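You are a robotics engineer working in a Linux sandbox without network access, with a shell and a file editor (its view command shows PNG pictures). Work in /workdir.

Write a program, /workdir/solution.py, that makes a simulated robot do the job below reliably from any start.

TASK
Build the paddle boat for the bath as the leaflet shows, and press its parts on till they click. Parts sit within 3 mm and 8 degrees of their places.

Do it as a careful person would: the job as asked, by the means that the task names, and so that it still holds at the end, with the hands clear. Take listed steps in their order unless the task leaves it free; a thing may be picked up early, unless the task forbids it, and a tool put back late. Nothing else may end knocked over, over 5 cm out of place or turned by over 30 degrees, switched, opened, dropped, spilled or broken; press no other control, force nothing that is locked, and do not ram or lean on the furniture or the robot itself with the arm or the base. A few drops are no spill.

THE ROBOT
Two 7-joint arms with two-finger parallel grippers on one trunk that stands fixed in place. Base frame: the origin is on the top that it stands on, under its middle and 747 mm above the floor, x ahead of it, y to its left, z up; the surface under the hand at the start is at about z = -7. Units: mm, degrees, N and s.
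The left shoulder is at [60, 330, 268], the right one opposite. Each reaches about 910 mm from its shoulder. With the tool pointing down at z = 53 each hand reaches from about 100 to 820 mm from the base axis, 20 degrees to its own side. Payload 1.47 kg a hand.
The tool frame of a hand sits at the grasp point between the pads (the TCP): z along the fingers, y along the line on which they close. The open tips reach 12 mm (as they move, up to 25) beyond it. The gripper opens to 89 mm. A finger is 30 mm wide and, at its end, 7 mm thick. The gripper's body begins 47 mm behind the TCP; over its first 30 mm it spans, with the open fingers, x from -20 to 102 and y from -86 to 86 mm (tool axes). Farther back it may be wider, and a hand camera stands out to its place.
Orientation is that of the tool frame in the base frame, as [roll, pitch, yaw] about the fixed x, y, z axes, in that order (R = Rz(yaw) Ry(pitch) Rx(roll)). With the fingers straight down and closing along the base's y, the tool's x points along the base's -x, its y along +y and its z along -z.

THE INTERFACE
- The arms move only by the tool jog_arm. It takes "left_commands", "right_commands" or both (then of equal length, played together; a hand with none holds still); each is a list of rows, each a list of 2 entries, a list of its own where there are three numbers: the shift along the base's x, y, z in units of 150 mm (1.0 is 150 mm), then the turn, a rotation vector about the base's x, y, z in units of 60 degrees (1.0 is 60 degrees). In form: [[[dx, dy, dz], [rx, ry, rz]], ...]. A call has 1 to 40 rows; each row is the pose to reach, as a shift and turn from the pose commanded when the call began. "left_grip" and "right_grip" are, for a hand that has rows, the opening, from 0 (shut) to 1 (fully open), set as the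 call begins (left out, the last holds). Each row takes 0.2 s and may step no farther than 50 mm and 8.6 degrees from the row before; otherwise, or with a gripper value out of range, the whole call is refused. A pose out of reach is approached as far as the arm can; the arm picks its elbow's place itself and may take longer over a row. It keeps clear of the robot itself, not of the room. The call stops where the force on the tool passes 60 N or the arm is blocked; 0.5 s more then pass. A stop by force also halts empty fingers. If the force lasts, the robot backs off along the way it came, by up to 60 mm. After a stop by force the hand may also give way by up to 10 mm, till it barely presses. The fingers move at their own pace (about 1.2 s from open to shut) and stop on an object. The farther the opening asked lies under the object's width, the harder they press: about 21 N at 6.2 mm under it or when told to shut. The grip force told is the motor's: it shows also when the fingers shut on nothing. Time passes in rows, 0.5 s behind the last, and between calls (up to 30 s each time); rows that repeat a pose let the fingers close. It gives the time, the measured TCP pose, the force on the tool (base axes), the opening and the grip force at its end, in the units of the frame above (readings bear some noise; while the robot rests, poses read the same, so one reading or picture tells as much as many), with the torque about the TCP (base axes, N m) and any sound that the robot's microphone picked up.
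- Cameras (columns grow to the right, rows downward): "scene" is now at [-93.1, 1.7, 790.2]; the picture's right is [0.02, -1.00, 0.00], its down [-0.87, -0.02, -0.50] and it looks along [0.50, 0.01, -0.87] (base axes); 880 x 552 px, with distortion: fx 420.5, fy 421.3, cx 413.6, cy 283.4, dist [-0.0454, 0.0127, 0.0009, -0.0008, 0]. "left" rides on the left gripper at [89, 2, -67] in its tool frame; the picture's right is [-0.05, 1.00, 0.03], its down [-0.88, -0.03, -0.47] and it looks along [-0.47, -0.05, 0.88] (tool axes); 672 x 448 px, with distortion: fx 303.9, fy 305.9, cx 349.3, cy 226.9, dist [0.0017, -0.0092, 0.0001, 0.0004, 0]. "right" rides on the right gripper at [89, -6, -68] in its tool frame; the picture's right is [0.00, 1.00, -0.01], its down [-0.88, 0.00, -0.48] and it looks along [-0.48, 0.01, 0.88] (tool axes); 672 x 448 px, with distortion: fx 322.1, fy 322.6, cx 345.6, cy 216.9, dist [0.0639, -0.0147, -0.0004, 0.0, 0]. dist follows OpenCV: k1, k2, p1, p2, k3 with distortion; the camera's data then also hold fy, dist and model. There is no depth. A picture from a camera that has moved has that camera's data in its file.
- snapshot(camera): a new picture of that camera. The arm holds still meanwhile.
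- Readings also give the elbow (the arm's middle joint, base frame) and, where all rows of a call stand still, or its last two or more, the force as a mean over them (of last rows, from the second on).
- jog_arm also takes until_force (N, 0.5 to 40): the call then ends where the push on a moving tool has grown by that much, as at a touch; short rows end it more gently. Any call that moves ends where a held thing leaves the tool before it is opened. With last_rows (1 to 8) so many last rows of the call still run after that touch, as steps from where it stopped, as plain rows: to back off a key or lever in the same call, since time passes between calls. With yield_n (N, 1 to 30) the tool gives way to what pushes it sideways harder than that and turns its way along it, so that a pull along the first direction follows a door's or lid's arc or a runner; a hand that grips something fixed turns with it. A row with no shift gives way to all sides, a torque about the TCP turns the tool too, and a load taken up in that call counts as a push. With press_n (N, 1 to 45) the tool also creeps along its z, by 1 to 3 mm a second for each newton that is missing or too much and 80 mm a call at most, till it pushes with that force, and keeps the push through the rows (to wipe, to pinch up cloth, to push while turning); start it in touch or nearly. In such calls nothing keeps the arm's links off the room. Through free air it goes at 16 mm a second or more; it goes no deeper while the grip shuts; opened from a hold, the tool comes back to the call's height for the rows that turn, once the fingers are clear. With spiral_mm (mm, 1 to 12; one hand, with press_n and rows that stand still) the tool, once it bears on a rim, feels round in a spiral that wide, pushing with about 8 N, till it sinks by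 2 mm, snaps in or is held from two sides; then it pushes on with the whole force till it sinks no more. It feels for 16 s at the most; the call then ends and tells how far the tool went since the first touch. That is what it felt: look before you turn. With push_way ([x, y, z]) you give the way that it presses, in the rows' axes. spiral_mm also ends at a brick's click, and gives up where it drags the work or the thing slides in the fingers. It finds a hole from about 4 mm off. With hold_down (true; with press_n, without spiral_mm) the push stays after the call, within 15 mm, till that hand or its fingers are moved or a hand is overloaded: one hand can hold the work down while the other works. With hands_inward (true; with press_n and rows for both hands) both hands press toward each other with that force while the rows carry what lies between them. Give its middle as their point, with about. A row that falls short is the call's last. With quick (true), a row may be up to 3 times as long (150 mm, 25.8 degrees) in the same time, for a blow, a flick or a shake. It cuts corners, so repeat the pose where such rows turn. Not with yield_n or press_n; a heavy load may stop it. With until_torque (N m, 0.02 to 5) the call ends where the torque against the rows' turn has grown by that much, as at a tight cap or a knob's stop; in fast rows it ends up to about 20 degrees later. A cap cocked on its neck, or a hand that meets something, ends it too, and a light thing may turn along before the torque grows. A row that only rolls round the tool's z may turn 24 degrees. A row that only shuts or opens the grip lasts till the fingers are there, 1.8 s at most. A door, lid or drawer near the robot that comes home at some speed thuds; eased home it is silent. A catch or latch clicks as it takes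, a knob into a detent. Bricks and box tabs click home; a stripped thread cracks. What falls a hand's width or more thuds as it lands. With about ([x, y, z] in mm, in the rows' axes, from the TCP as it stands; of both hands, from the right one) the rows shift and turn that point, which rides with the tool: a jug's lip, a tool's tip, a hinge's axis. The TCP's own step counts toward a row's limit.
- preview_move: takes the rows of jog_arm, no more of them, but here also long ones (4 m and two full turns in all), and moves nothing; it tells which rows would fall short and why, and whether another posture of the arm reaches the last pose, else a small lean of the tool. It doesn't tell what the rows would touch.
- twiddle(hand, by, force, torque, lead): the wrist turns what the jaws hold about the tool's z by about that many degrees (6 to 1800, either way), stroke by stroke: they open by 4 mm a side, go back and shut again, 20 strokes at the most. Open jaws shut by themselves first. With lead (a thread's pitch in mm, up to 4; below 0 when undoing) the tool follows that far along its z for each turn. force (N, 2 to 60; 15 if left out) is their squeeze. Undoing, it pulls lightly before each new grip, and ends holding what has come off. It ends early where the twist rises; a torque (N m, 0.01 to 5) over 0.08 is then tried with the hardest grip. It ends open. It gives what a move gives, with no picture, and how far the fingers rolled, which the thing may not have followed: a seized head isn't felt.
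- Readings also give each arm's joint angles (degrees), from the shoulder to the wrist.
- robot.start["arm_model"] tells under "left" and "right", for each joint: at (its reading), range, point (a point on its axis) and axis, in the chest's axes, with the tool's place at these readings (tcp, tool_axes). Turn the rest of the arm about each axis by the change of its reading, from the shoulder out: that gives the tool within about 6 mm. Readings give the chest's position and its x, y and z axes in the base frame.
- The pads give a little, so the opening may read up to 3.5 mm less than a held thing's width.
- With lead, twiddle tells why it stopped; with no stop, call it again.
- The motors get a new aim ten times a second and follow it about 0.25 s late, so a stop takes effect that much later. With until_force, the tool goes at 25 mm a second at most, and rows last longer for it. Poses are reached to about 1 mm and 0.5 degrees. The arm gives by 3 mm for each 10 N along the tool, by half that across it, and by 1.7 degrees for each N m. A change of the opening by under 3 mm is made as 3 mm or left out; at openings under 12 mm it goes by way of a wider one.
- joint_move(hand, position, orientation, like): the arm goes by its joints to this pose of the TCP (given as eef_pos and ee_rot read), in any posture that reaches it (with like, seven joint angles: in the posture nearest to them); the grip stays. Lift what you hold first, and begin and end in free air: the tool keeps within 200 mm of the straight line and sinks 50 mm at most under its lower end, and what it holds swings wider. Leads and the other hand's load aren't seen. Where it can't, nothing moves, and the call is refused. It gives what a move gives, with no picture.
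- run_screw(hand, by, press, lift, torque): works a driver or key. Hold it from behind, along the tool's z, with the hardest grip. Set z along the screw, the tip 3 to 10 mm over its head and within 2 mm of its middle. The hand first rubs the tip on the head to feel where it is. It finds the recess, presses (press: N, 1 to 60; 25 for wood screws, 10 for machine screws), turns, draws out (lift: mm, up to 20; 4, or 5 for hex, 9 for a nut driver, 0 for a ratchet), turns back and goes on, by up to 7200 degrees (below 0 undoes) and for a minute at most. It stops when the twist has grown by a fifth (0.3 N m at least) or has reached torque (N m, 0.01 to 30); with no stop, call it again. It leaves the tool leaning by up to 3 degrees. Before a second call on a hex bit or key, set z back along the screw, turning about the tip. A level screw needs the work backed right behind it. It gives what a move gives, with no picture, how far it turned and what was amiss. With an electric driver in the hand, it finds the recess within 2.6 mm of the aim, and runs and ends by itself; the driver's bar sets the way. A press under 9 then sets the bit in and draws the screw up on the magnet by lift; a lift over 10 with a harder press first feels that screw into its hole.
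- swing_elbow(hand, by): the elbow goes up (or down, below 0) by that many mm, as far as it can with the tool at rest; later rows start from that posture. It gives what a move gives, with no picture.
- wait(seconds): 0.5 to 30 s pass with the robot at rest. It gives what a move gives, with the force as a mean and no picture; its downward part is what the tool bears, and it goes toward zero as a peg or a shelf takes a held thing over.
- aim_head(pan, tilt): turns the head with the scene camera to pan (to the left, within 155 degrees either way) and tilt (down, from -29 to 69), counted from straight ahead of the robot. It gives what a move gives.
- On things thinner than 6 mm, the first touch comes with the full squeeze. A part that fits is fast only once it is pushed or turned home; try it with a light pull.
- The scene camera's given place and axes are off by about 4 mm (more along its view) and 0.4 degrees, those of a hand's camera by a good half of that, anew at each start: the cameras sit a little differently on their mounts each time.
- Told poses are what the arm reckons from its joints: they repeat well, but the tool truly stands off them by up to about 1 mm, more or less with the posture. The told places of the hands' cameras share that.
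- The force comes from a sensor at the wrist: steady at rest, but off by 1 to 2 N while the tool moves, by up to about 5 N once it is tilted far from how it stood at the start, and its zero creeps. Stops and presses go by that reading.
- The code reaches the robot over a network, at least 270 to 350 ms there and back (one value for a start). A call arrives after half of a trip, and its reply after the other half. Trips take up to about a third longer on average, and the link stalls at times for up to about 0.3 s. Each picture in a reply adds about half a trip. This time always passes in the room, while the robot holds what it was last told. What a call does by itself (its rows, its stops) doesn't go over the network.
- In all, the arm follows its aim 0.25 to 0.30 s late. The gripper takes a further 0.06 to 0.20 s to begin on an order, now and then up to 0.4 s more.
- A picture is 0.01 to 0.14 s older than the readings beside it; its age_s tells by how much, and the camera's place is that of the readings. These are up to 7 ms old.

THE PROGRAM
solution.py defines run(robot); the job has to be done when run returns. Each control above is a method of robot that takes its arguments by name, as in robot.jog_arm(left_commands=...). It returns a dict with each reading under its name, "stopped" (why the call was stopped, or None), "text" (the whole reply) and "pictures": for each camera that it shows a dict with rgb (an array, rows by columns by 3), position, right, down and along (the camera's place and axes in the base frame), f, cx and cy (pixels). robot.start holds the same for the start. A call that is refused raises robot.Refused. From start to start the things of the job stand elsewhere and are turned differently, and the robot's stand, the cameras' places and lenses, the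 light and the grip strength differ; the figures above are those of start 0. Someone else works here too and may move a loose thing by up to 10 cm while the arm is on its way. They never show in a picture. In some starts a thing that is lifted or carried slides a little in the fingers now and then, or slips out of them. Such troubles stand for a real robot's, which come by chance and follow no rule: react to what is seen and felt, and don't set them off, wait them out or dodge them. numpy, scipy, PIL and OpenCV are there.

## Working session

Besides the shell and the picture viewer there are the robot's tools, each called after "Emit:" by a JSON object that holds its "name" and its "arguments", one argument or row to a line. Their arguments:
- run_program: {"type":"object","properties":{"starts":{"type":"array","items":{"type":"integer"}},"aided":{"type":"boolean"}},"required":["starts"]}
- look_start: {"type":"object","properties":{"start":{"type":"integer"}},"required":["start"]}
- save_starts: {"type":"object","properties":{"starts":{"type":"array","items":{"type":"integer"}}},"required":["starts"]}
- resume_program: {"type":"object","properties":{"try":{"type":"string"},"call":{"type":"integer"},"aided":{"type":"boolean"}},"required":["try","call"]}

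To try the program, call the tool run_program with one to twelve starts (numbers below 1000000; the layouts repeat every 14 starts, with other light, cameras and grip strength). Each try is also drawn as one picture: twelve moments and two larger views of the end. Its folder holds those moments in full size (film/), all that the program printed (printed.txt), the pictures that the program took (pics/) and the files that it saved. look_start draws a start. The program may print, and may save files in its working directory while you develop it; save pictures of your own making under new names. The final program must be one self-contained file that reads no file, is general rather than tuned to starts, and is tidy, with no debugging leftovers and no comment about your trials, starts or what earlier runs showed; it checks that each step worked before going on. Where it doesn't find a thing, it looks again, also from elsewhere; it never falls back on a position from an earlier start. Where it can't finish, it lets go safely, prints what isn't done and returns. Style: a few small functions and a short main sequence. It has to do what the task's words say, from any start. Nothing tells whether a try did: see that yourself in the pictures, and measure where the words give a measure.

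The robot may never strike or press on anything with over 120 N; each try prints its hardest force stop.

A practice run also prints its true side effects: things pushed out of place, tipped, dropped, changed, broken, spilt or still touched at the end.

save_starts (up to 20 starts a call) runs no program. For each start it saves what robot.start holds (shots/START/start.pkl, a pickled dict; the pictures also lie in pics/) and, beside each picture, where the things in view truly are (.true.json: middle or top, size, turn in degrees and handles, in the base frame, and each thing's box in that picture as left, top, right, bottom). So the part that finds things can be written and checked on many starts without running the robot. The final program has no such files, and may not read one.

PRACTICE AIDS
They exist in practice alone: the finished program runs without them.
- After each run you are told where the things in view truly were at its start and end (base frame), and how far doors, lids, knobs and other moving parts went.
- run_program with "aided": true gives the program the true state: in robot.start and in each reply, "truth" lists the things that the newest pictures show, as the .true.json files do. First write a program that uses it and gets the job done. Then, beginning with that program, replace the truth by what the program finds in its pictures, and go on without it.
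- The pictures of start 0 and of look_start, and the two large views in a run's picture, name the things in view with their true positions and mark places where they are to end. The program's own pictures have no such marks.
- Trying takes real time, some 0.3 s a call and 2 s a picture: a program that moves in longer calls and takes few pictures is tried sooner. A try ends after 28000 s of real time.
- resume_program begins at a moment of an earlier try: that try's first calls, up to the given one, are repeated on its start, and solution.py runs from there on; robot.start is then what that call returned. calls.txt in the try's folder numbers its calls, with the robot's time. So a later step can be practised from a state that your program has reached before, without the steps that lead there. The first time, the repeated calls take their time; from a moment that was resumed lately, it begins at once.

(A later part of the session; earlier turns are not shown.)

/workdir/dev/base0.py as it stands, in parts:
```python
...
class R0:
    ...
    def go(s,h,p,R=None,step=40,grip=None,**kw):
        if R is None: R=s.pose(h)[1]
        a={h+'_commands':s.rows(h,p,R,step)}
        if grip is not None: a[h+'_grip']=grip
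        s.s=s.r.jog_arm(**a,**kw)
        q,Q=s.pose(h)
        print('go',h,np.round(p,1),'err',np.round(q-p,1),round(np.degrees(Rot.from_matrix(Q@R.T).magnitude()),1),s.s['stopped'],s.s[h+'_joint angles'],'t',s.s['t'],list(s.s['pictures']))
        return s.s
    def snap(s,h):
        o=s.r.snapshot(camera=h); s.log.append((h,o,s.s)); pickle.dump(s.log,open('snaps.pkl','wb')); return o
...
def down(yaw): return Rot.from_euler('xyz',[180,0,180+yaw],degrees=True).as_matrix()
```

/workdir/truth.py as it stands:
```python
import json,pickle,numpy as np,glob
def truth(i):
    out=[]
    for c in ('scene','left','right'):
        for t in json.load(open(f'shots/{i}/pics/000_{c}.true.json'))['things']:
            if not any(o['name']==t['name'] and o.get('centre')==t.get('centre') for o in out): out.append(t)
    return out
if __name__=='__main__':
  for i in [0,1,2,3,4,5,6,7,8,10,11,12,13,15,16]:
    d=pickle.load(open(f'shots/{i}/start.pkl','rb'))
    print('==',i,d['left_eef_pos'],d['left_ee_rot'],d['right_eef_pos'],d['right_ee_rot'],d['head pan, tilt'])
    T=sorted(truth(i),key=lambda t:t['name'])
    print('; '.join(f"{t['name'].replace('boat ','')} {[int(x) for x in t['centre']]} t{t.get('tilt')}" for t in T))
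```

View /workdir/v/a.png

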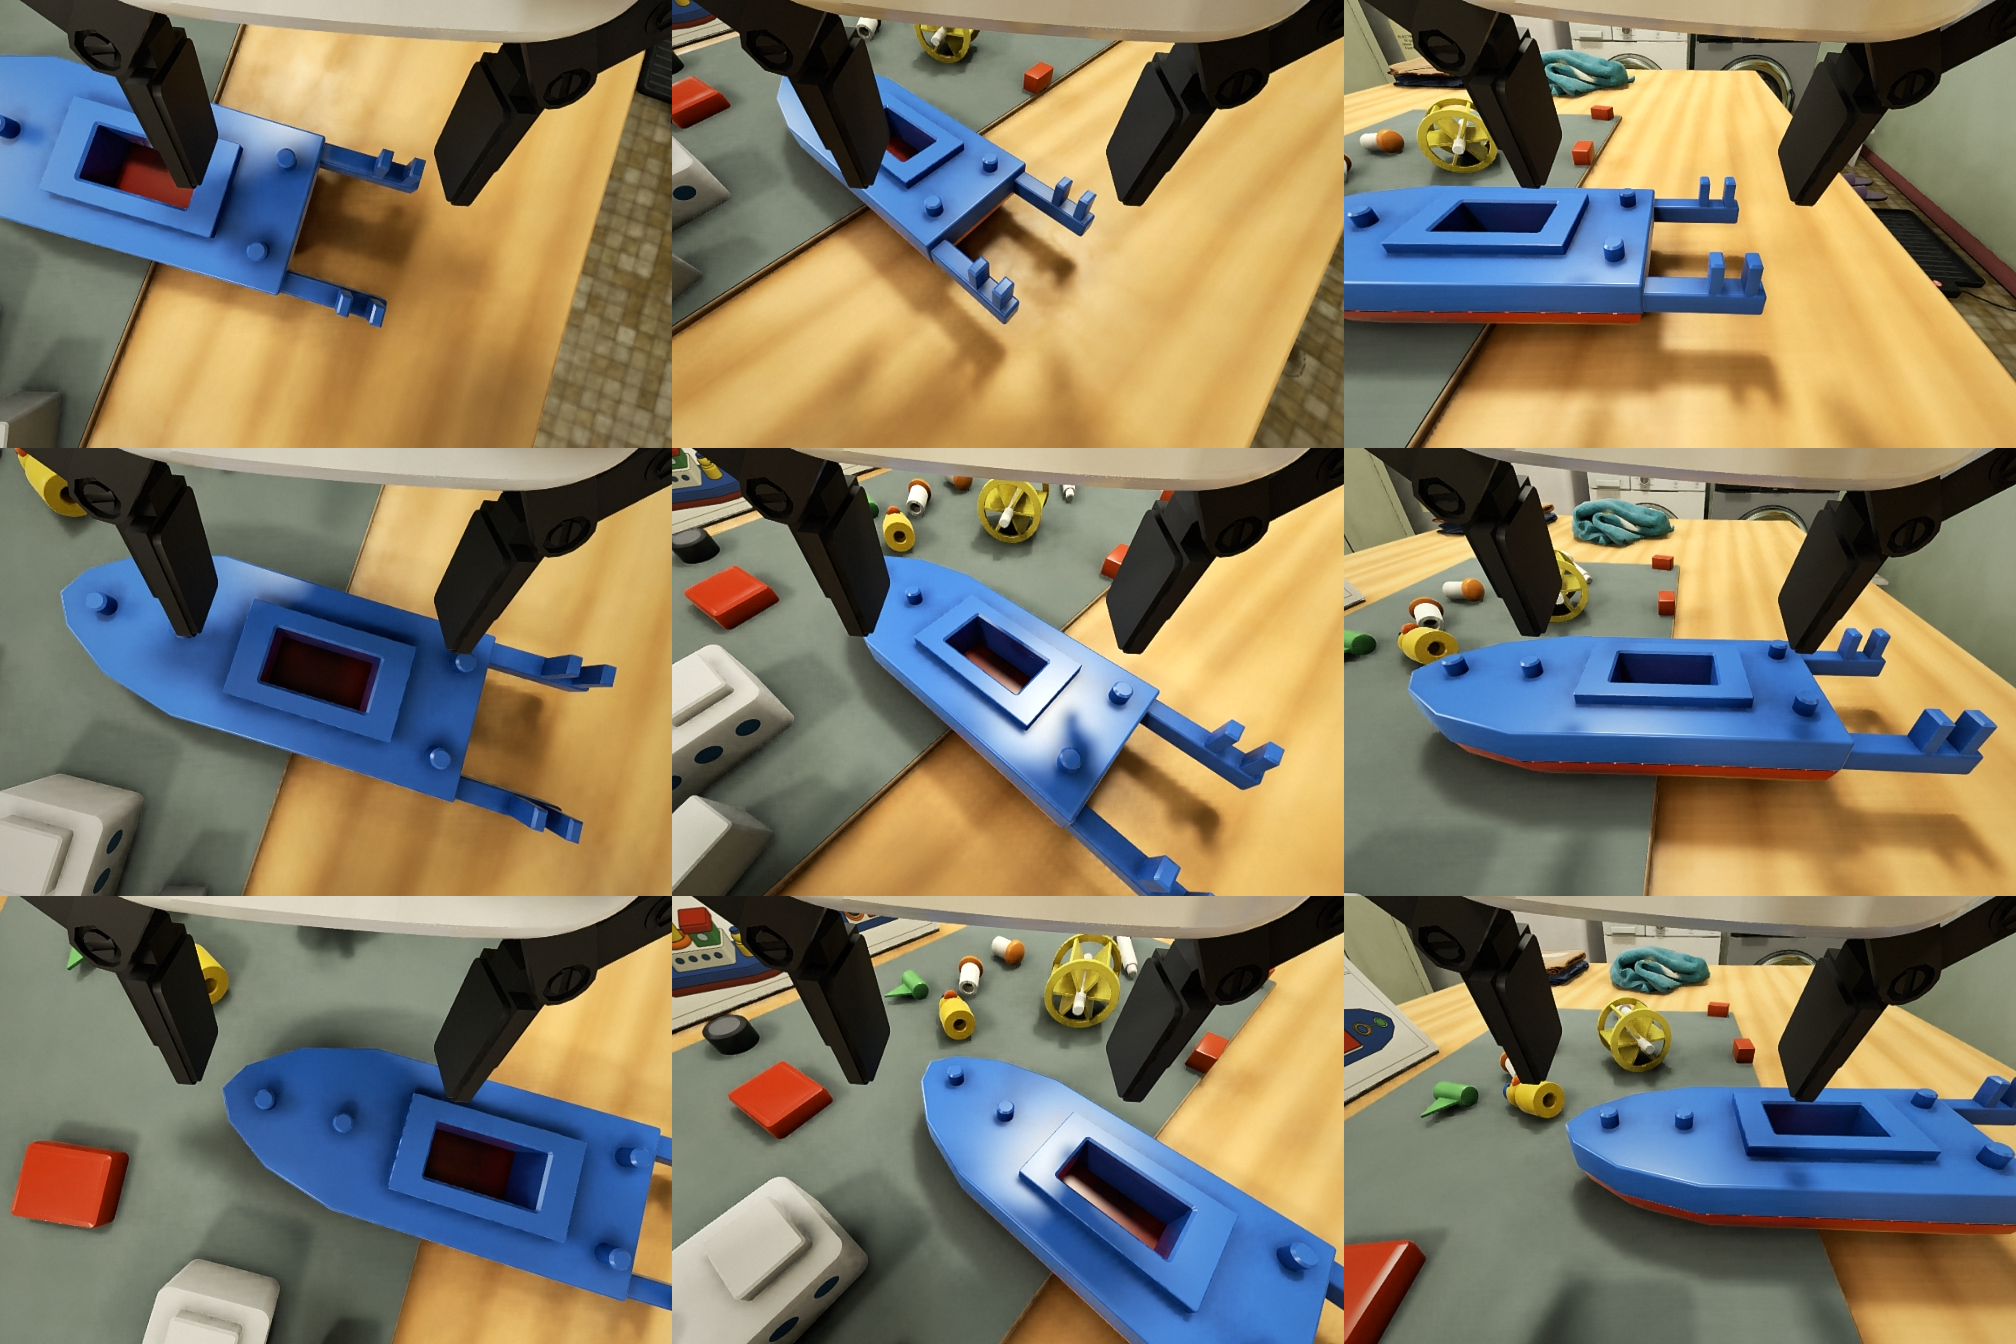

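View /workdir/v/b.png

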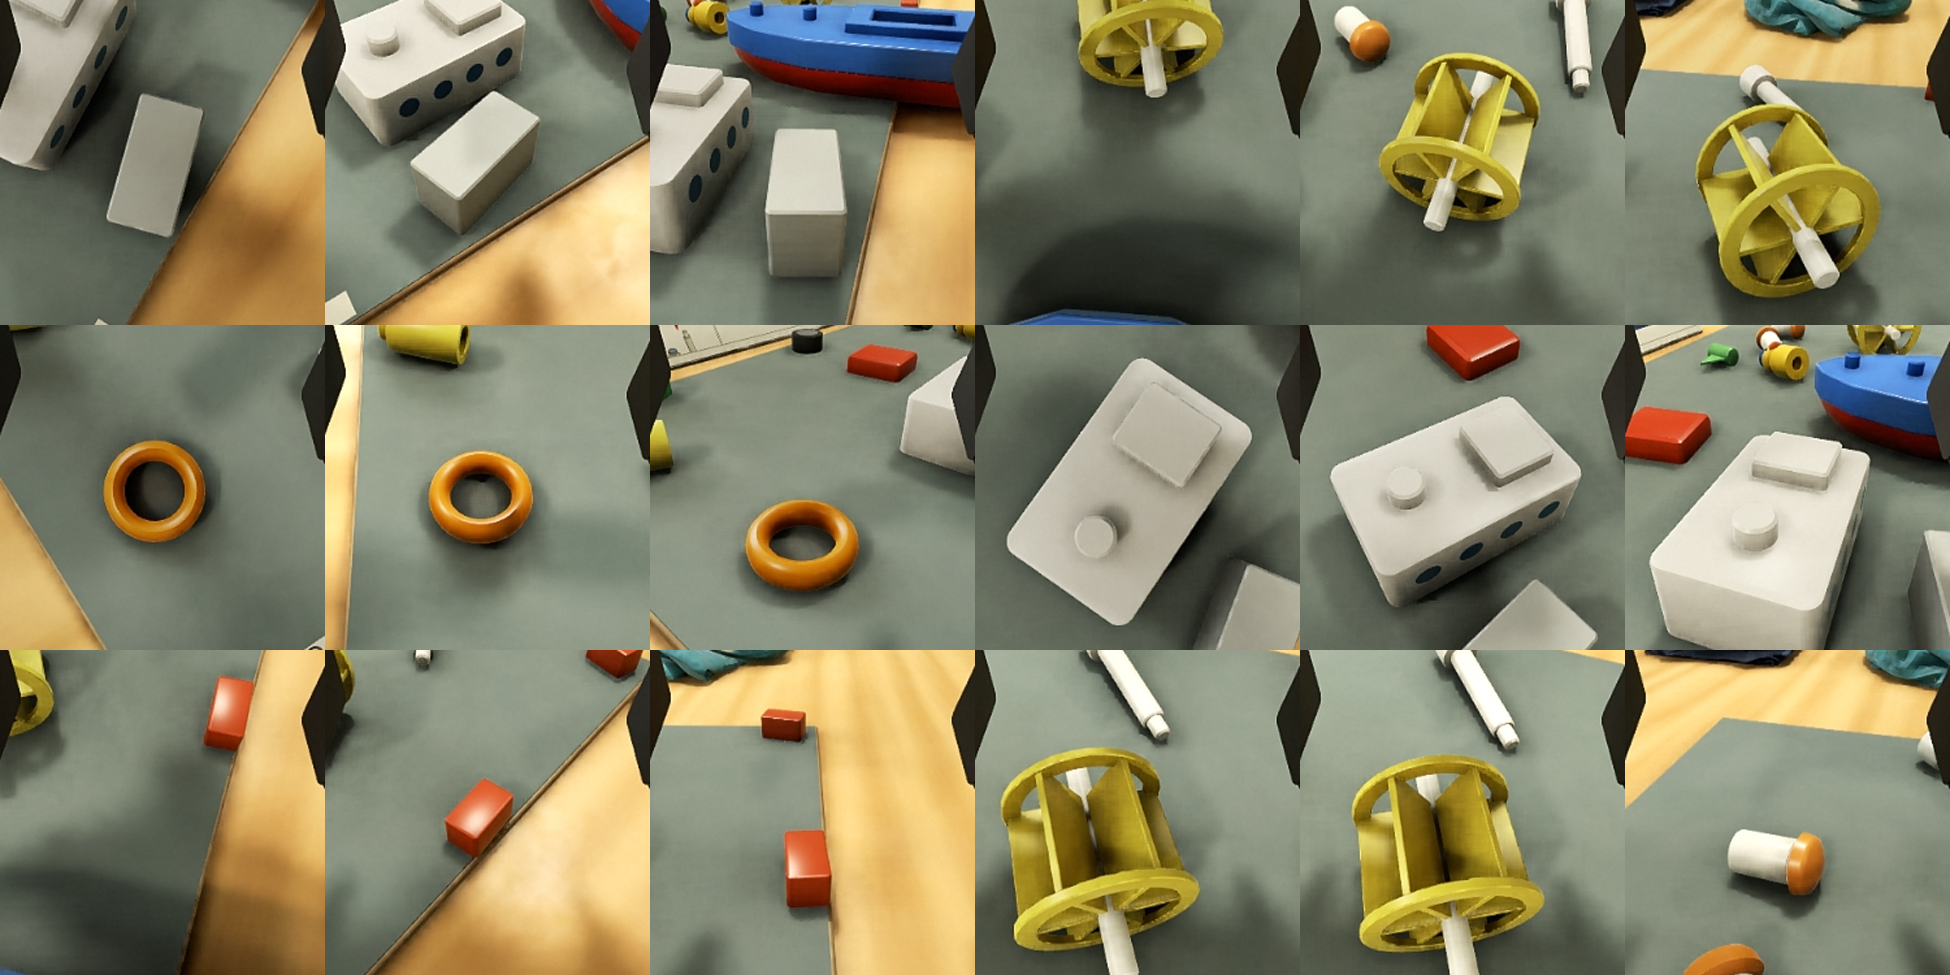

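View /workdir/v/c.png

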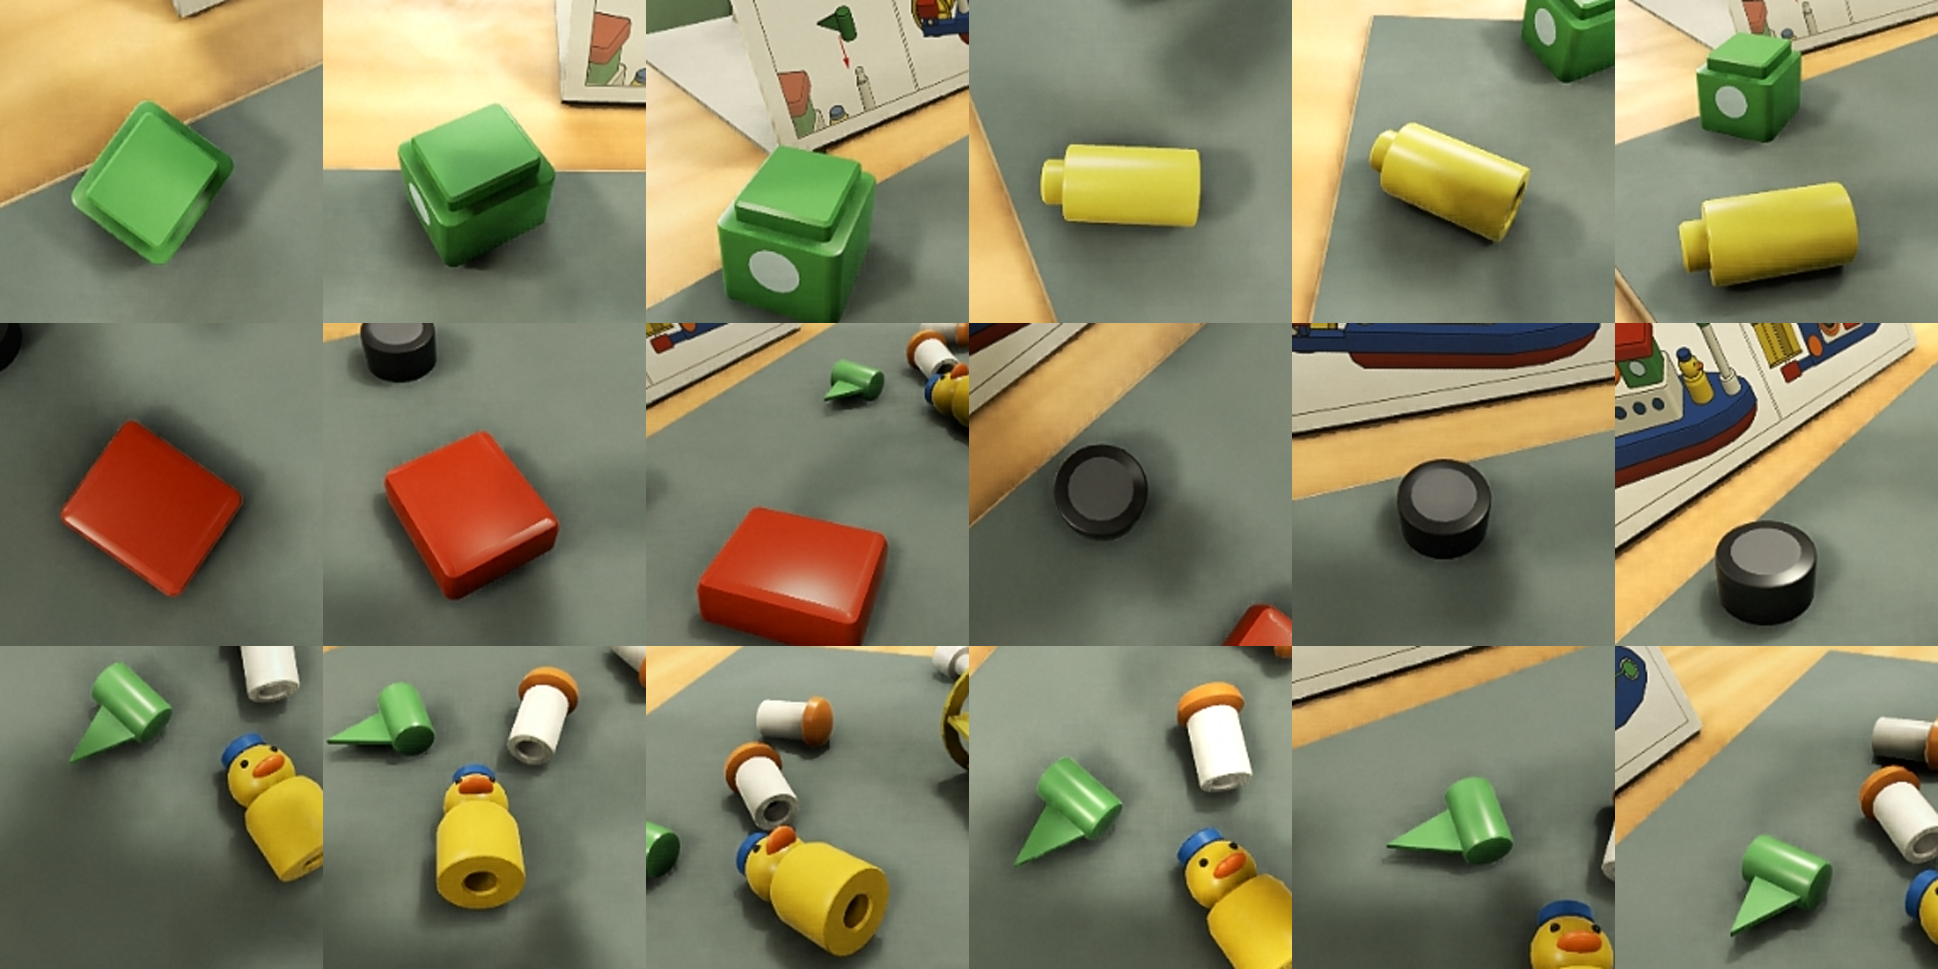

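```bash
cd /workdir; ls -l --time-style=full-iso runs/005_start8/pics | awk '{print $7,$9}' | sed -n '2p;8p;20p;40p;$p'; ls -l --time-style=full-iso runs/005_start8 shots/20 | awk '{print $7,$9}'; python3 -c "
from truth import *
import collections
D=collections.defaultdict(list)
for i in [0,1,2,3,4,5,6,7,8,10,11,12,13]:
    T=truth(i); s=[t for t in T if t['name']=='boat hull'][0]['size'][0]/254
    print(i,round(s,3),[t['yaw'] for t in T if t['name']=='boat hull'],end='; ')
    for t in T:
        if 'size' in t: D[t['name']].append(np.array(t['size'])/s)
print()
for k,v in D.items(): print(k,np.round(np.mean(v,0),2),np.round(np.std(v,0),2))
import os
for i in sorted(map(int,os.listdir('shots'))):
    for t in truth(i):
        if 'leaf' in t['name'] or 'board' in t['name']: print(i,i%14,t)
"
python3 - <<'E'
import pickle,sys,cv2,numpy as np
L=pickle.load(open('/workdir/runs/005_start8/snaps.pkl','rb'))
S=set()
for h,o,s in L:
    for t in o['truth']:
        if ('leaf' in t['name'] or 'board' in t['name']) and t['name'] not in S: print(t); S.add(t['name'])
def proj(c,P):
    X=(P-c['position'])@np.c_[c['right'],c['down'],c['along']]; x,y=X[...,0]/X[...,2],X[...,1]/X[...,2]
    k1,k2,p1,p2,k3=c['dist']; r=x*x+y*y; g=1+k1*r+k2*r*r
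    return np.stack([(x*g+2*p1*x*y+p2*(r+2*x*x))*c['f']+c['cx'],(y*g+p1*(r+2*y*y)+2*p2*x*y)*c['fy']+c['cy']],-1)
s=270/254; a=np.radians(81); R=np.array([[np.cos(a),-np.sin(a),0],[np.sin(a),np.cos(a),0],[0,0,1]]); o0=np.array([550,-261,0.3])
def ortho(k,plane,val):
    c=L[k][1]['pictures']['right']; K=6
    u=np.arange(-135*K,135*K)/K
    v=(np.arange(50*K,-50*K,-1) if plane=='z' else np.arange(55*K,-5*K,-1))/K
    U,V=np.meshgrid(u,v); P=np.stack([U,V,U*0+val] if plane=='z' else [U,U*0+val,V],-1)
    m=proj(c,P*s@R.T+o0).astype(np.float32)
    im=cv2.remap(c['rgb'][...,::-1].copy(),m[...,0],m[...,1],cv2.INTER_CUBIC)
    for x in range(-130,131,10):
        for y in range(-50,60,10):
            cv2.circle(im,(int((x-u[0])*K),int((v[0]-y)*K)),1,(0,255,255),-1)
        cv2.putText(im,str(x),(int((x-u[0])*K)-12,12),0,0.4,(255,255,255))
    for y in range(-50,60,10): cv2.putText(im,str(y),(0,int((v[0]-y)*K)+4),0,0.4,(255,255,255))
    return im
cv2.imwrite('/workdir/v/a.png',np.vstack([ortho(0,'z',34),ortho(6,'z',34),ortho(5,'y',40),ortho(2,'y',39)]))
E
```

```text
00:00:00.000000000 000_left.json
00:00:00.000000000 005_right.json
00:00:00.000000000 020_right.json
00:00:00.000000000 045_right.json
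00:00:00.000000000 113_right.png
 
 
00:00:00.000000000 calls.txt
16:06:10.800556539 film
00:00:00.000000000 film.png
16:06:02.109930920 pics
16:06:01.226386048 printed.txt
16:06:02.140556174 snaps.pkl
16:03:29.717662200 solution.py
 
 
 
16:12:27.592572432 pics
16:12:27.711459563 start.pkl
0 1.047 [6.0]; 1 1.055 [-153.0]; 2 0.929 [1.0]; 3 0.965 [-99.0]; 4 1.031 [16.0]; 5 1.02 [75.0]; 6 0.98 [-9.0]; 7 0.961 [-92.0]; 8 1.063 [81.0]; 10 0.984 [43.0]; 11 1.02 [-87.0]; 12 1.024 [25.0]; 13 1.071 [-75.0]; 
boat hull [254.    80.54  46.47] [0.   0.28 0.32]
ballast block [49.   24.66 31.24] [0.28 0.26 0.21]
paddle wheel [55.59 78.63 55.59] [0.34 0.28 0.34]
life ring [41.98 41.98 12.09] [0.26 0.26 0.29]
boat cabin [86.62 53.23 40.38] [0.32 0.32 0.3 ]
axle clip [27.22 16.05 15.21] [0.25 0.32 0.3 ]
deck vent [23.27 23.27 34.3 ] [0.3  0.3  0.23]
wheelhouse [34.3  38.34 32.32] [0.23 0.29 0.21]
smokestack [23.96 23.96 47.46] [0.35 0.35 0.33]
wheelhouse roof [40.23 46.16 14.15] [0.31 0.32 0.3 ]
smokestack crown [29.05 29.05 15.21] [0.31 0.31 0.3 ]
duck captain [24.94 24.94 44.34] [0.34 0.34 0.33]
boat mast [20.84 20.84 80.54] [0.32 0.32 0.28]
boat flag [38.34 15.89 24.25] [0.29 0.28 0.3 ]
folded pajama top [192.02 232.66  21.34] [0. 0. 0.]
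15 1 {'name': 'boat leaflet', 'centre': [695.0, 242.0, 126.0], 'size': [401.0, 184.0, 253.0], 'yaw': -101.0, 'tilt': 0, 'foot_top_z': [-1.0, 252.0], 'box': [393, 81, 540, 237]}
15 1 {'name': 'bath boat board', 'centre': [421.0, 290.0, 3.0], 'size': [678.0, 329.0, 7.0], 'yaw': -102.0, 'tilt': 0, 'foot_top_z': [-1.0, 6.0], 'box': [298, 166, 552, 370]}
19 5 {'name': 'bath boat board', 'centre': [357.0, 350.0, 1.0], 'size': [664.0, 339.0, 7.0], 'yaw': -94.0, 'tilt': 0, 'foot_top_z': [-2.0, 5.0], 'box': [339, 152, 582, 381]}
5001 3 {'name': 'boat leaflet', 'centre': [612.0, 344.0, 127.0], 'size': [421.0, 193.0, 266.0], 'yaw': -93.0, 'tilt': 0, 'foot_top_z': [-6.0, 260.0], 'box': [369, 74, 547, 252]}
5001 3 {'name': 'bath boat board', 'centre': [329.0, 367.0, -2.0], 'size': [672.0, 318.0, 7.0], 'yaw': -92.0, 'tilt': 0, 'foot_top_z': [-6.0, 1.0], 'box': [321, 185, 544, 392]}
654321 3 {'name': 'boat leaflet', 'centre': [612.0, 344.0, 127.0], 'size': [421.0, 193.0, 266.0], 'yaw': -93.0, 'tilt': 0, 'foot_top_z': [-6.0, 260.0], 'box': [396, 52, 604, 250]}
```

View /workdir/v/a.png

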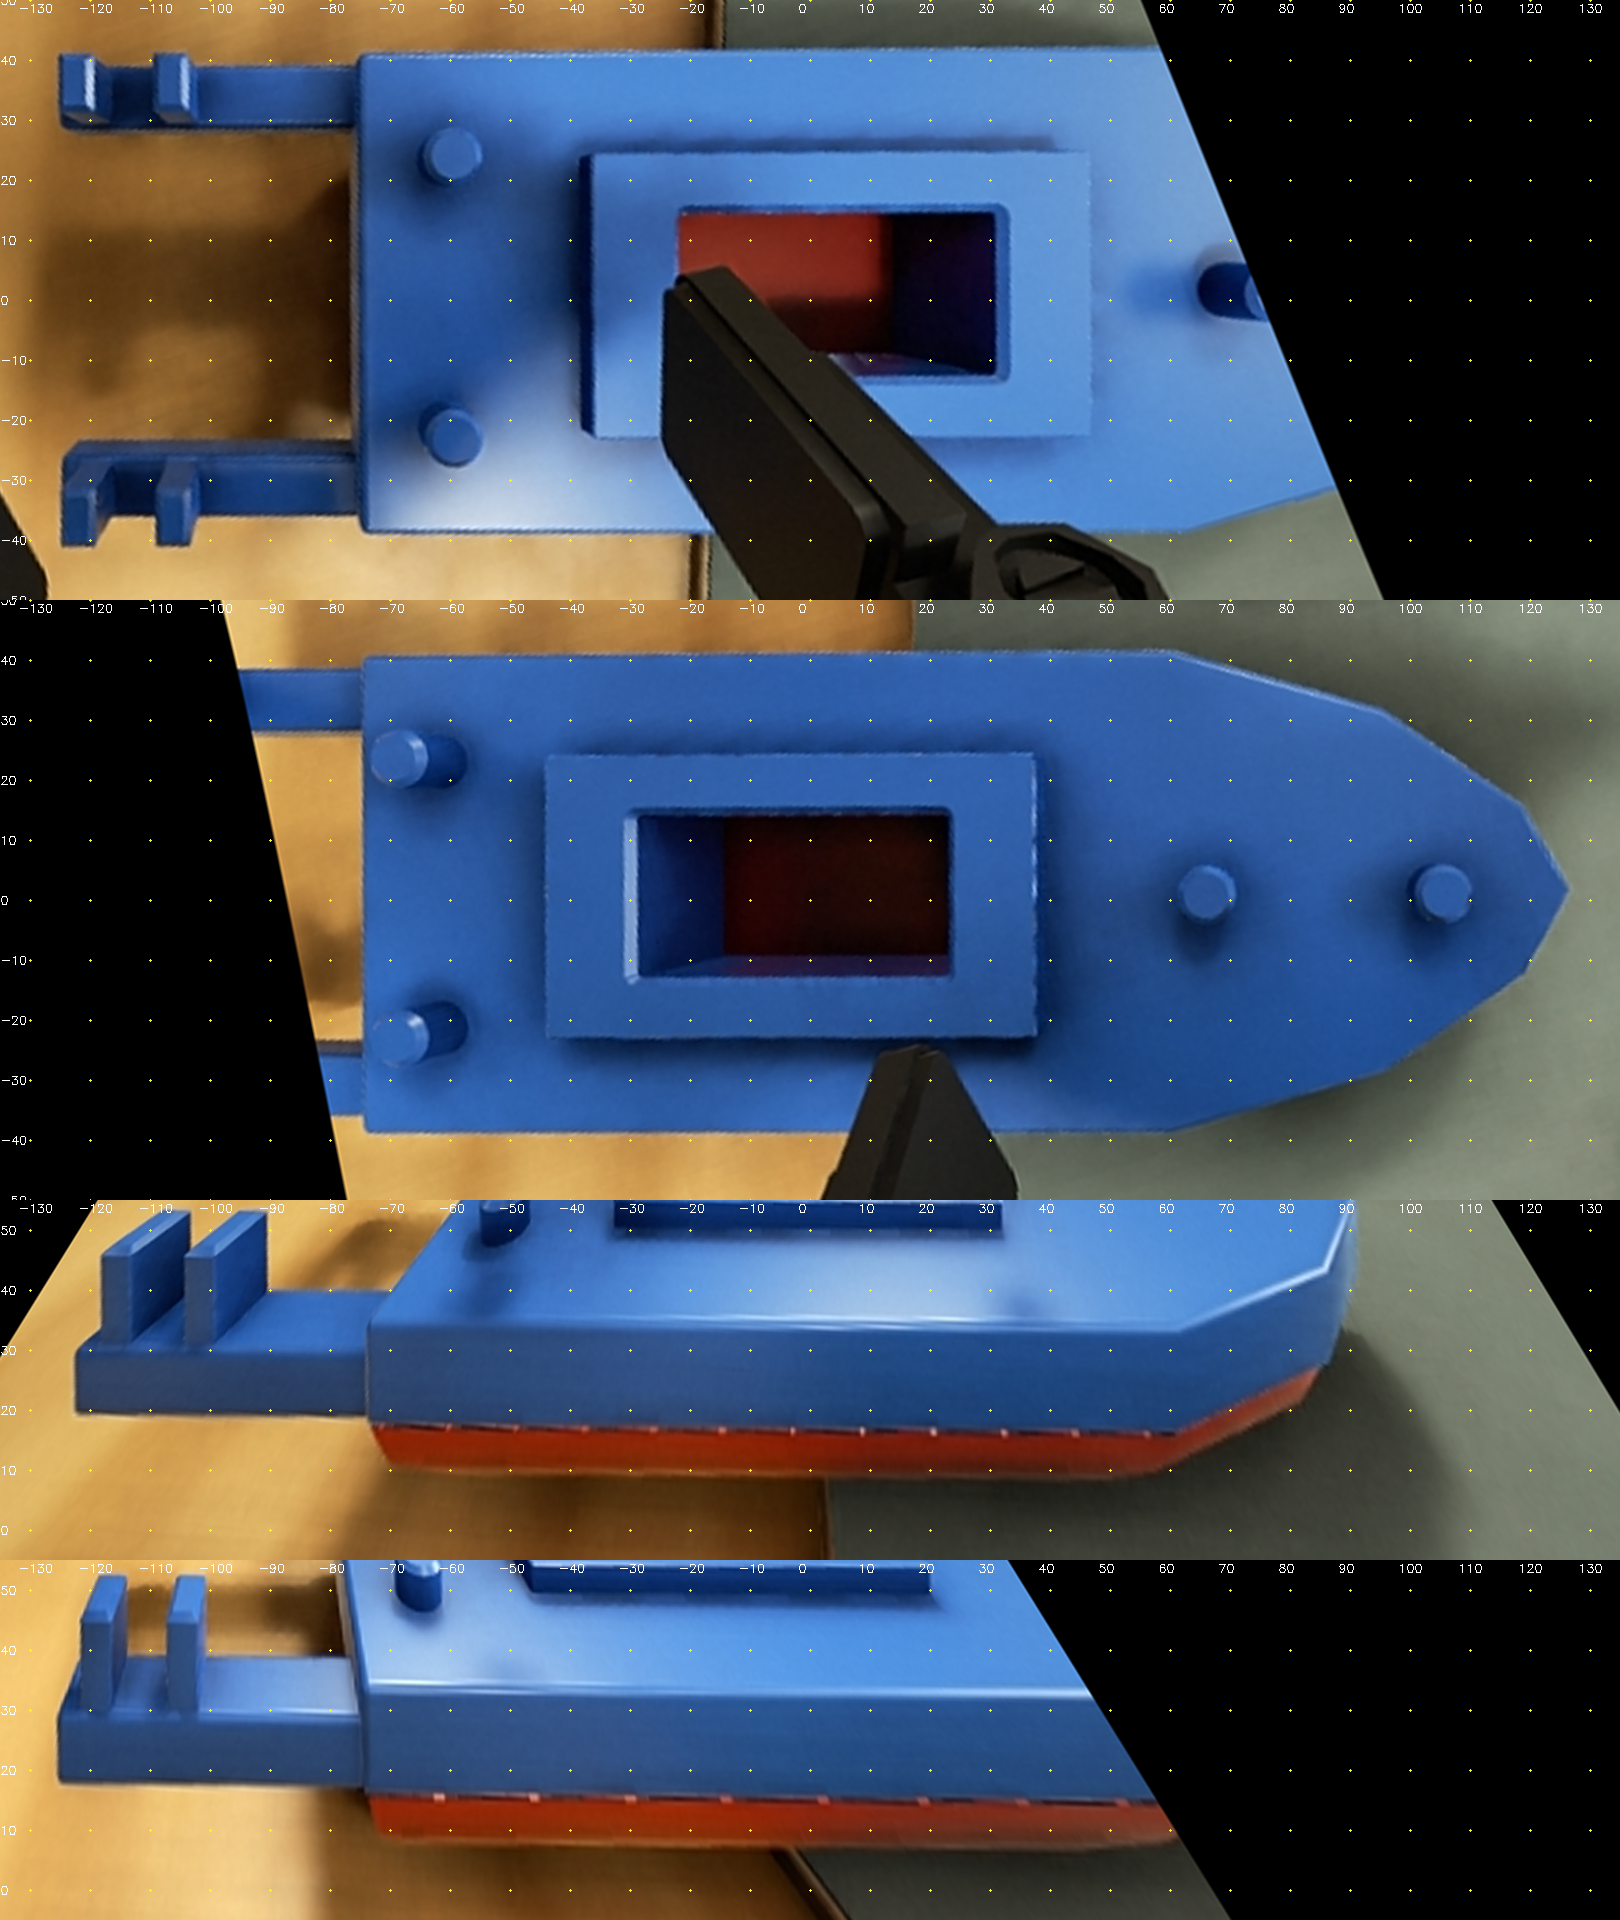

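```bash
cd /workdir
cat > dev/e3.py <<'E'
def show(o,h,tag):
    print(tag,'|',o['t'],o[h+'_eef_pos'],'F',o[h+'_wrist_force'],'w',o[h+'_gripper_width'],o[h+'_grip_force'],o['stopped'],{k:v for k,v in o.items() if not k.startswith(('left_','right_','chest','head','t','pictures','stopped','left joints','right joints'))})
def run(robot):
    b=R0(robot); T={t['name']:t for t in robot.start['truth']}
    H=T['boat hull']; s=H['size'][0]/252.3; z0=H['foot_top_z'][0]; a=np.radians(H['yaw']); u=np.array([np.cos(a),np.sin(a),0]); o=np.array([*H['centre'][:2],z0])
    h='right'
    def act(tag,**k):
        k.setdefault(h+'_commands',[[[0,0,0],[0,0,0]]]); b.s=robot.jog_arm(**k); show(b.s,h,tag)
    tip=lambda w: np.sqrt(55**2-(w/2-9)**2)-30
    b.s=robot.joint_move(hand='right',position=[400,-200,200],orientation=[180,0,30],like=[20,0,0,120,0,60,0]); print(b.s['text'])
    print(robot.preview_move(right_commands=[[[1,0,0],[0,0,0]],[[4,0,0],[0,0,0]],[[-2,-0.8,-1],[0,0,0]]]))
    print(robot.preview_move(right_commands=[[[1,0,0],[0,0,0]]]))
    for name,wid,ht,seat,dep,yo in(('ballast block',24.5,31,14,10,0),('boat cabin',53,40,34,22,0)):
        t=T[name]; c=np.array(t['centre']); c[2]=t['foot_top_z'][0]; yaw=t['yaw']; flip=0
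        if np.cos(np.radians(yaw-30))>0: flip=180
        up=ht*s-dep+tip(wid*s)
        b.go(h,c+[0,0,130],down(yaw+flip),grip=(wid*s+20)/89); b.go(h,c+[0,0,up],step=20)
        act('shut',right_grip=0); b.go(h,c+[0,0,130]); b.snap(h)
        if name=='ballast block': flip=180
        b.go(h,o+[0,0,130],down(H['yaw']+flip)); b.go(h,o+[0,0,up+50*s],step=20); b.snap(h)
        print('seat z',z0+up+seat*s)
        act('touch',right_commands=[[[0,0,-k*5/150],[0,0,0]] for k in range(1,10)],until_force=3)
        if name=='boat cabin':
          for f in (5,10,15,25,35,45): act('press %d'%f,right_commands=[[[0,0,0],[0,0,0]]]*4,press_n=f)
        b.snap(h)
        act('open',right_grip=(wid*s+20)/89); b.go(h,o+[0,0,130]); 
        print([(t['name'],t['centre'],t['yaw'],t['tilt'],t['foot_top_z']) for t in b.snap(h)['truth'] if t['name'] in(name,'boat hull')])
    # push on a fork
    v=np.cross([0,0,1],u); p=o+s*(-114*u-33*v)
    b.go(h,p+[0,0,130],grip=0); b.go(h,p+[0,0,46*s+30]); 
    for k in range(8): act('fork',right_commands=[[[0,0,-2/150],[0,0,0]]]*3)
    b.go(h,p+[0,0,130],step=10)
    p=o+s*(-58*u); b.go(h,p+[0,0,150],grip=1); b.go(h,o+[0,0,150]);b.go(h,o+[0,0,45*s+22],step=20); act('shut',right_grip=0)
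    b.go(h,o+[0,0,140],step=10); act('hang',right_commands=[[[0,0,0],[0,0,0]]]*3); b.snap(h)
    b.go(h,o+[40,-150,140],down(H['yaw']+180-0)); act('down',right_commands=[[[0,0,-k*10/150],[0,0,0]] for k in range(1,10)],until_force=6); act('open',right_grip=1); b.go(h,o+[40,-150,200])
E
cat dev/base0.py dev/e3.py > solution.py
```

```text
(no output)
```

Emit:
{"name": "run_program", "arguments": {
  "starts": [12],
  "aided": true
}}

```text
start 12: the program ran to its end; ended at 95 s after 57 calls; force stops 0; side effects: none; picture: runs/007_start12/film.png
truly, at the start (base frame, mm): boat hull middle [509.0, 50.0, 28.0], turned 25.0 degrees; ballast block middle [342.0, -157.0, 13.0], turned -35.0 degrees; paddle wheel middle [716.0, 37.0, 32.0], turned 131.0 degrees; life ring middle [434.0, -72.0, 10.0], turned 40.0 degrees; boat cabin middle [406.0, 159.0, 25.0], turned -14.0 degrees; axle clip middle [699.0, 182.0, 12.0], turned -116.0 degrees; axle clip middle [798.0, 254.0, 12.0], turned 153.0 degrees; deck vent middle [856.0, 146.0, 12.0], turned -6.0 degrees; deck vent middle [658.0, 254.0, 15.0], turned -177.0 degrees; wheelhouse middle [313.0, -231.0, 14.0], turned -175.0 degrees; smokestack middle [152.0, -70.0, 10.0], turned 174.0 degrees; wheelhouse roof middle [168.0, 94.0, 11.0], turned 46.0 degrees; smokestack crown middle [271.0, 140.0, 12.0], turned 89.0 degrees; duck captain middle [744.0, 288.0, 16.0], turned 120.0 degrees; boat mast middle [784.0, 83.0, 12.0], turned 109.0 degrees; boat flag middle [459.0, 208.0, 12.0], turned 124.0 degrees
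truly, at the end (base frame, mm): boat hull middle [557.0, -94.0, 24.0], turned 25.0 degrees; ballast block middle [556.0, -95.0, 35.0], turned 25.0 degrees; paddle wheel middle [716.0, 37.0, 32.0], turned 131.0 degrees; life ring middle [434.0, -72.0, 10.0], turned 40.0 degrees; boat cabin middle [557.0, -97.0, 59.0], turned 24.0 degrees; axle clip middle [699.0, 182.0, 12.0], turned -116.0 degrees; axle clip middle [798.0, 255.0, 12.0], turned 153.0 degrees; deck vent middle [856.0, 146.0, 12.0], turned -5.0 degrees; deck vent middle [658.0, 254.0, 15.0], turned -177.0 degrees; wheelhouse middle [313.0, -231.0, 14.0], turned -175.0 degrees; smokestack middle [152.0, -70.0, 10.0], turned 174.0 degrees; wheelhouse roof middle [168.0, 94.0, 11.0], turned 46.0 degrees; smokestack crown middle [271.0, 140.0, 12.0], turned 89.0 degrees; duck captain middle [744.0, 288.0, 16.0], turned 120.0 degrees; boat mast middle [784.0, 83.0, 12.0], turned 109.0 degrees; boat flag middle [460.0, 208.0, 12.0], turned 124.0 degrees
 35 | 48.2 [512.2, 54.2, 83.1] F [-5.3, -6.8, 34.5] w 54.9 28.0 None {}
press 45 | 50.0 [513.5, 55.9, 80.8] F [-5.6, -7.0, 42.7] w 54.9 27.6 None {'heard': 'snap'}
open | 52.9 [513.9, 55.9, 80.7] F [-0.1, 0.2, 0.1] w 74.5 0.0 None {}
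go right [509.  50. 134.] err [ -4.4  -6.1 -27.8] 1.6 None [-7.6, 48.0, 62.4, 96.2, -46.3, 65.5, 43.2] t 54.4 []
[('boat hull', [514.0, 56.0, 28.0], 25.0, 0, [4.0, 51.0]), ('boat cabin', [514.0, 56.0, 62.0], 25.0, 0, [41.0, 82.0])]
go right [416.9 -30.5 134. ] err [-0.3 -0.1 -1.1] 0.4 None [-35.3, 34.0, 82.4, 123.4, -40.7, 59.1, 44.6] t 56.6 []
go right [416.9 -30.5  81.4] err [0.3 0.9 0.9] 0.2 None [-28.2, 36.6, 72.6, 124.9, -45.8, 53.2, 47.4] t 58.0 []
fork | 59.5 [417.3, -30.2, 80.3] F [0.0, 0.0, 0.1] w 0.0 23.1 None {}
fork | 61.0 [417.3, -30.3, 78.3] F [0.1, 0.0, -0.1] w 0.0 22.4 None {}
fork | 62.6 [417.4, -30.0, 76.3] F [0.0, 0.0, 0.2] w 0.0 22.5 None {}
fork | 64.1 [417.7, -29.7, 76.2] F [-0.8, -1.2, 4.4] w 0.0 22.7 None {}
fork | 65.6 [417.6, -29.1, 74.3] F [-0.2, 0.4, 3.7] w 0.0 22.5 None {}
fork | 67.2 [416.8, -29.5, 73.1] F [-2.2, -1.7, 6.4] w 0.0 22.2 None {}
fork | 68.7 [417.1, -30.2, 70.0] F [-1.6, -0.8, 4.3] w 0.0 23.0 None {}
fork | 70.3 [416.8, -29.8, 68.3] F [-1.1, -1.0, 4.0] w 0.0 22.3 None {}
go right [416.9 -30.5 134. ] err [ 0.8 -0.9 -1.7] 0.1 None [-34.9, 33.1, 81.6, 123.4, -39.8, 58.5, 43.8] t 72.6 []
go right [454.8  24.7 154. ] err [-0.1  0.9  0.1] 0.1 None [-17.4, 38.3, 71.9, 106.8, -40.5, 66.0, 44.3] t 74.1 []
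go right [509.  50. 154.] err [-0.8  0.1 -0.5] 0.3 None [-6.9, 46.1, 65.2, 91.0, -43.6, 72.0, 41.1] t 75.4 []
go right [509.   50.   72.4] err [ 0.  -0.9 -0.1] 0.1 None [-5.1, 51.9, 59.7, 94.8, -49.6, 63.8, 44.2] t 77.4 []
shut | 79.9 [509.6, 49.6, 73.3] F [0.7, 0.3, 2.8] w 55.2 27.4 None {}
go right [509.  50. 144.] err [-0.1 -0.5 -1.1] 0.0 None [-6.3, 46.0, 63.5, 91.9, -43.4, 70.2, 41.0] t 82.5 []
hang | 84.0 [508.8, 49.4, 143.0] F [-0.2, 0.1, -2.6] w 55.2 27.3 None {}
go right [ 549. -100.  144.] err [-0.3 -0.4 -0.1] 0.1 None [-32.5, 40.8, 70.6, 105.3, -42.5, 65.8, 28.2] t 86.4 []
down | 90.8 [550.0, -98.2, 72.6] F [-0.1, 0.3, -0.9] w 55.2 27.2 stopped in row 9 (right hand): the force on the tool changed by as much as was asked; the commanded pose now lies on the row's line, as far along as the tool got {}
open | 92.5 [549.2, -99.8, 72.4] F [-0.1, 0.1, 0.1] w 88.8 0.1 None {}
go right [ 549. -100.  204.] err [-0.3  0.2  0.6] 0.1 None [-34.6, 36.4, 75.2, 101.0, -37.4, 72.1, 25.1] t 94.4 []
```

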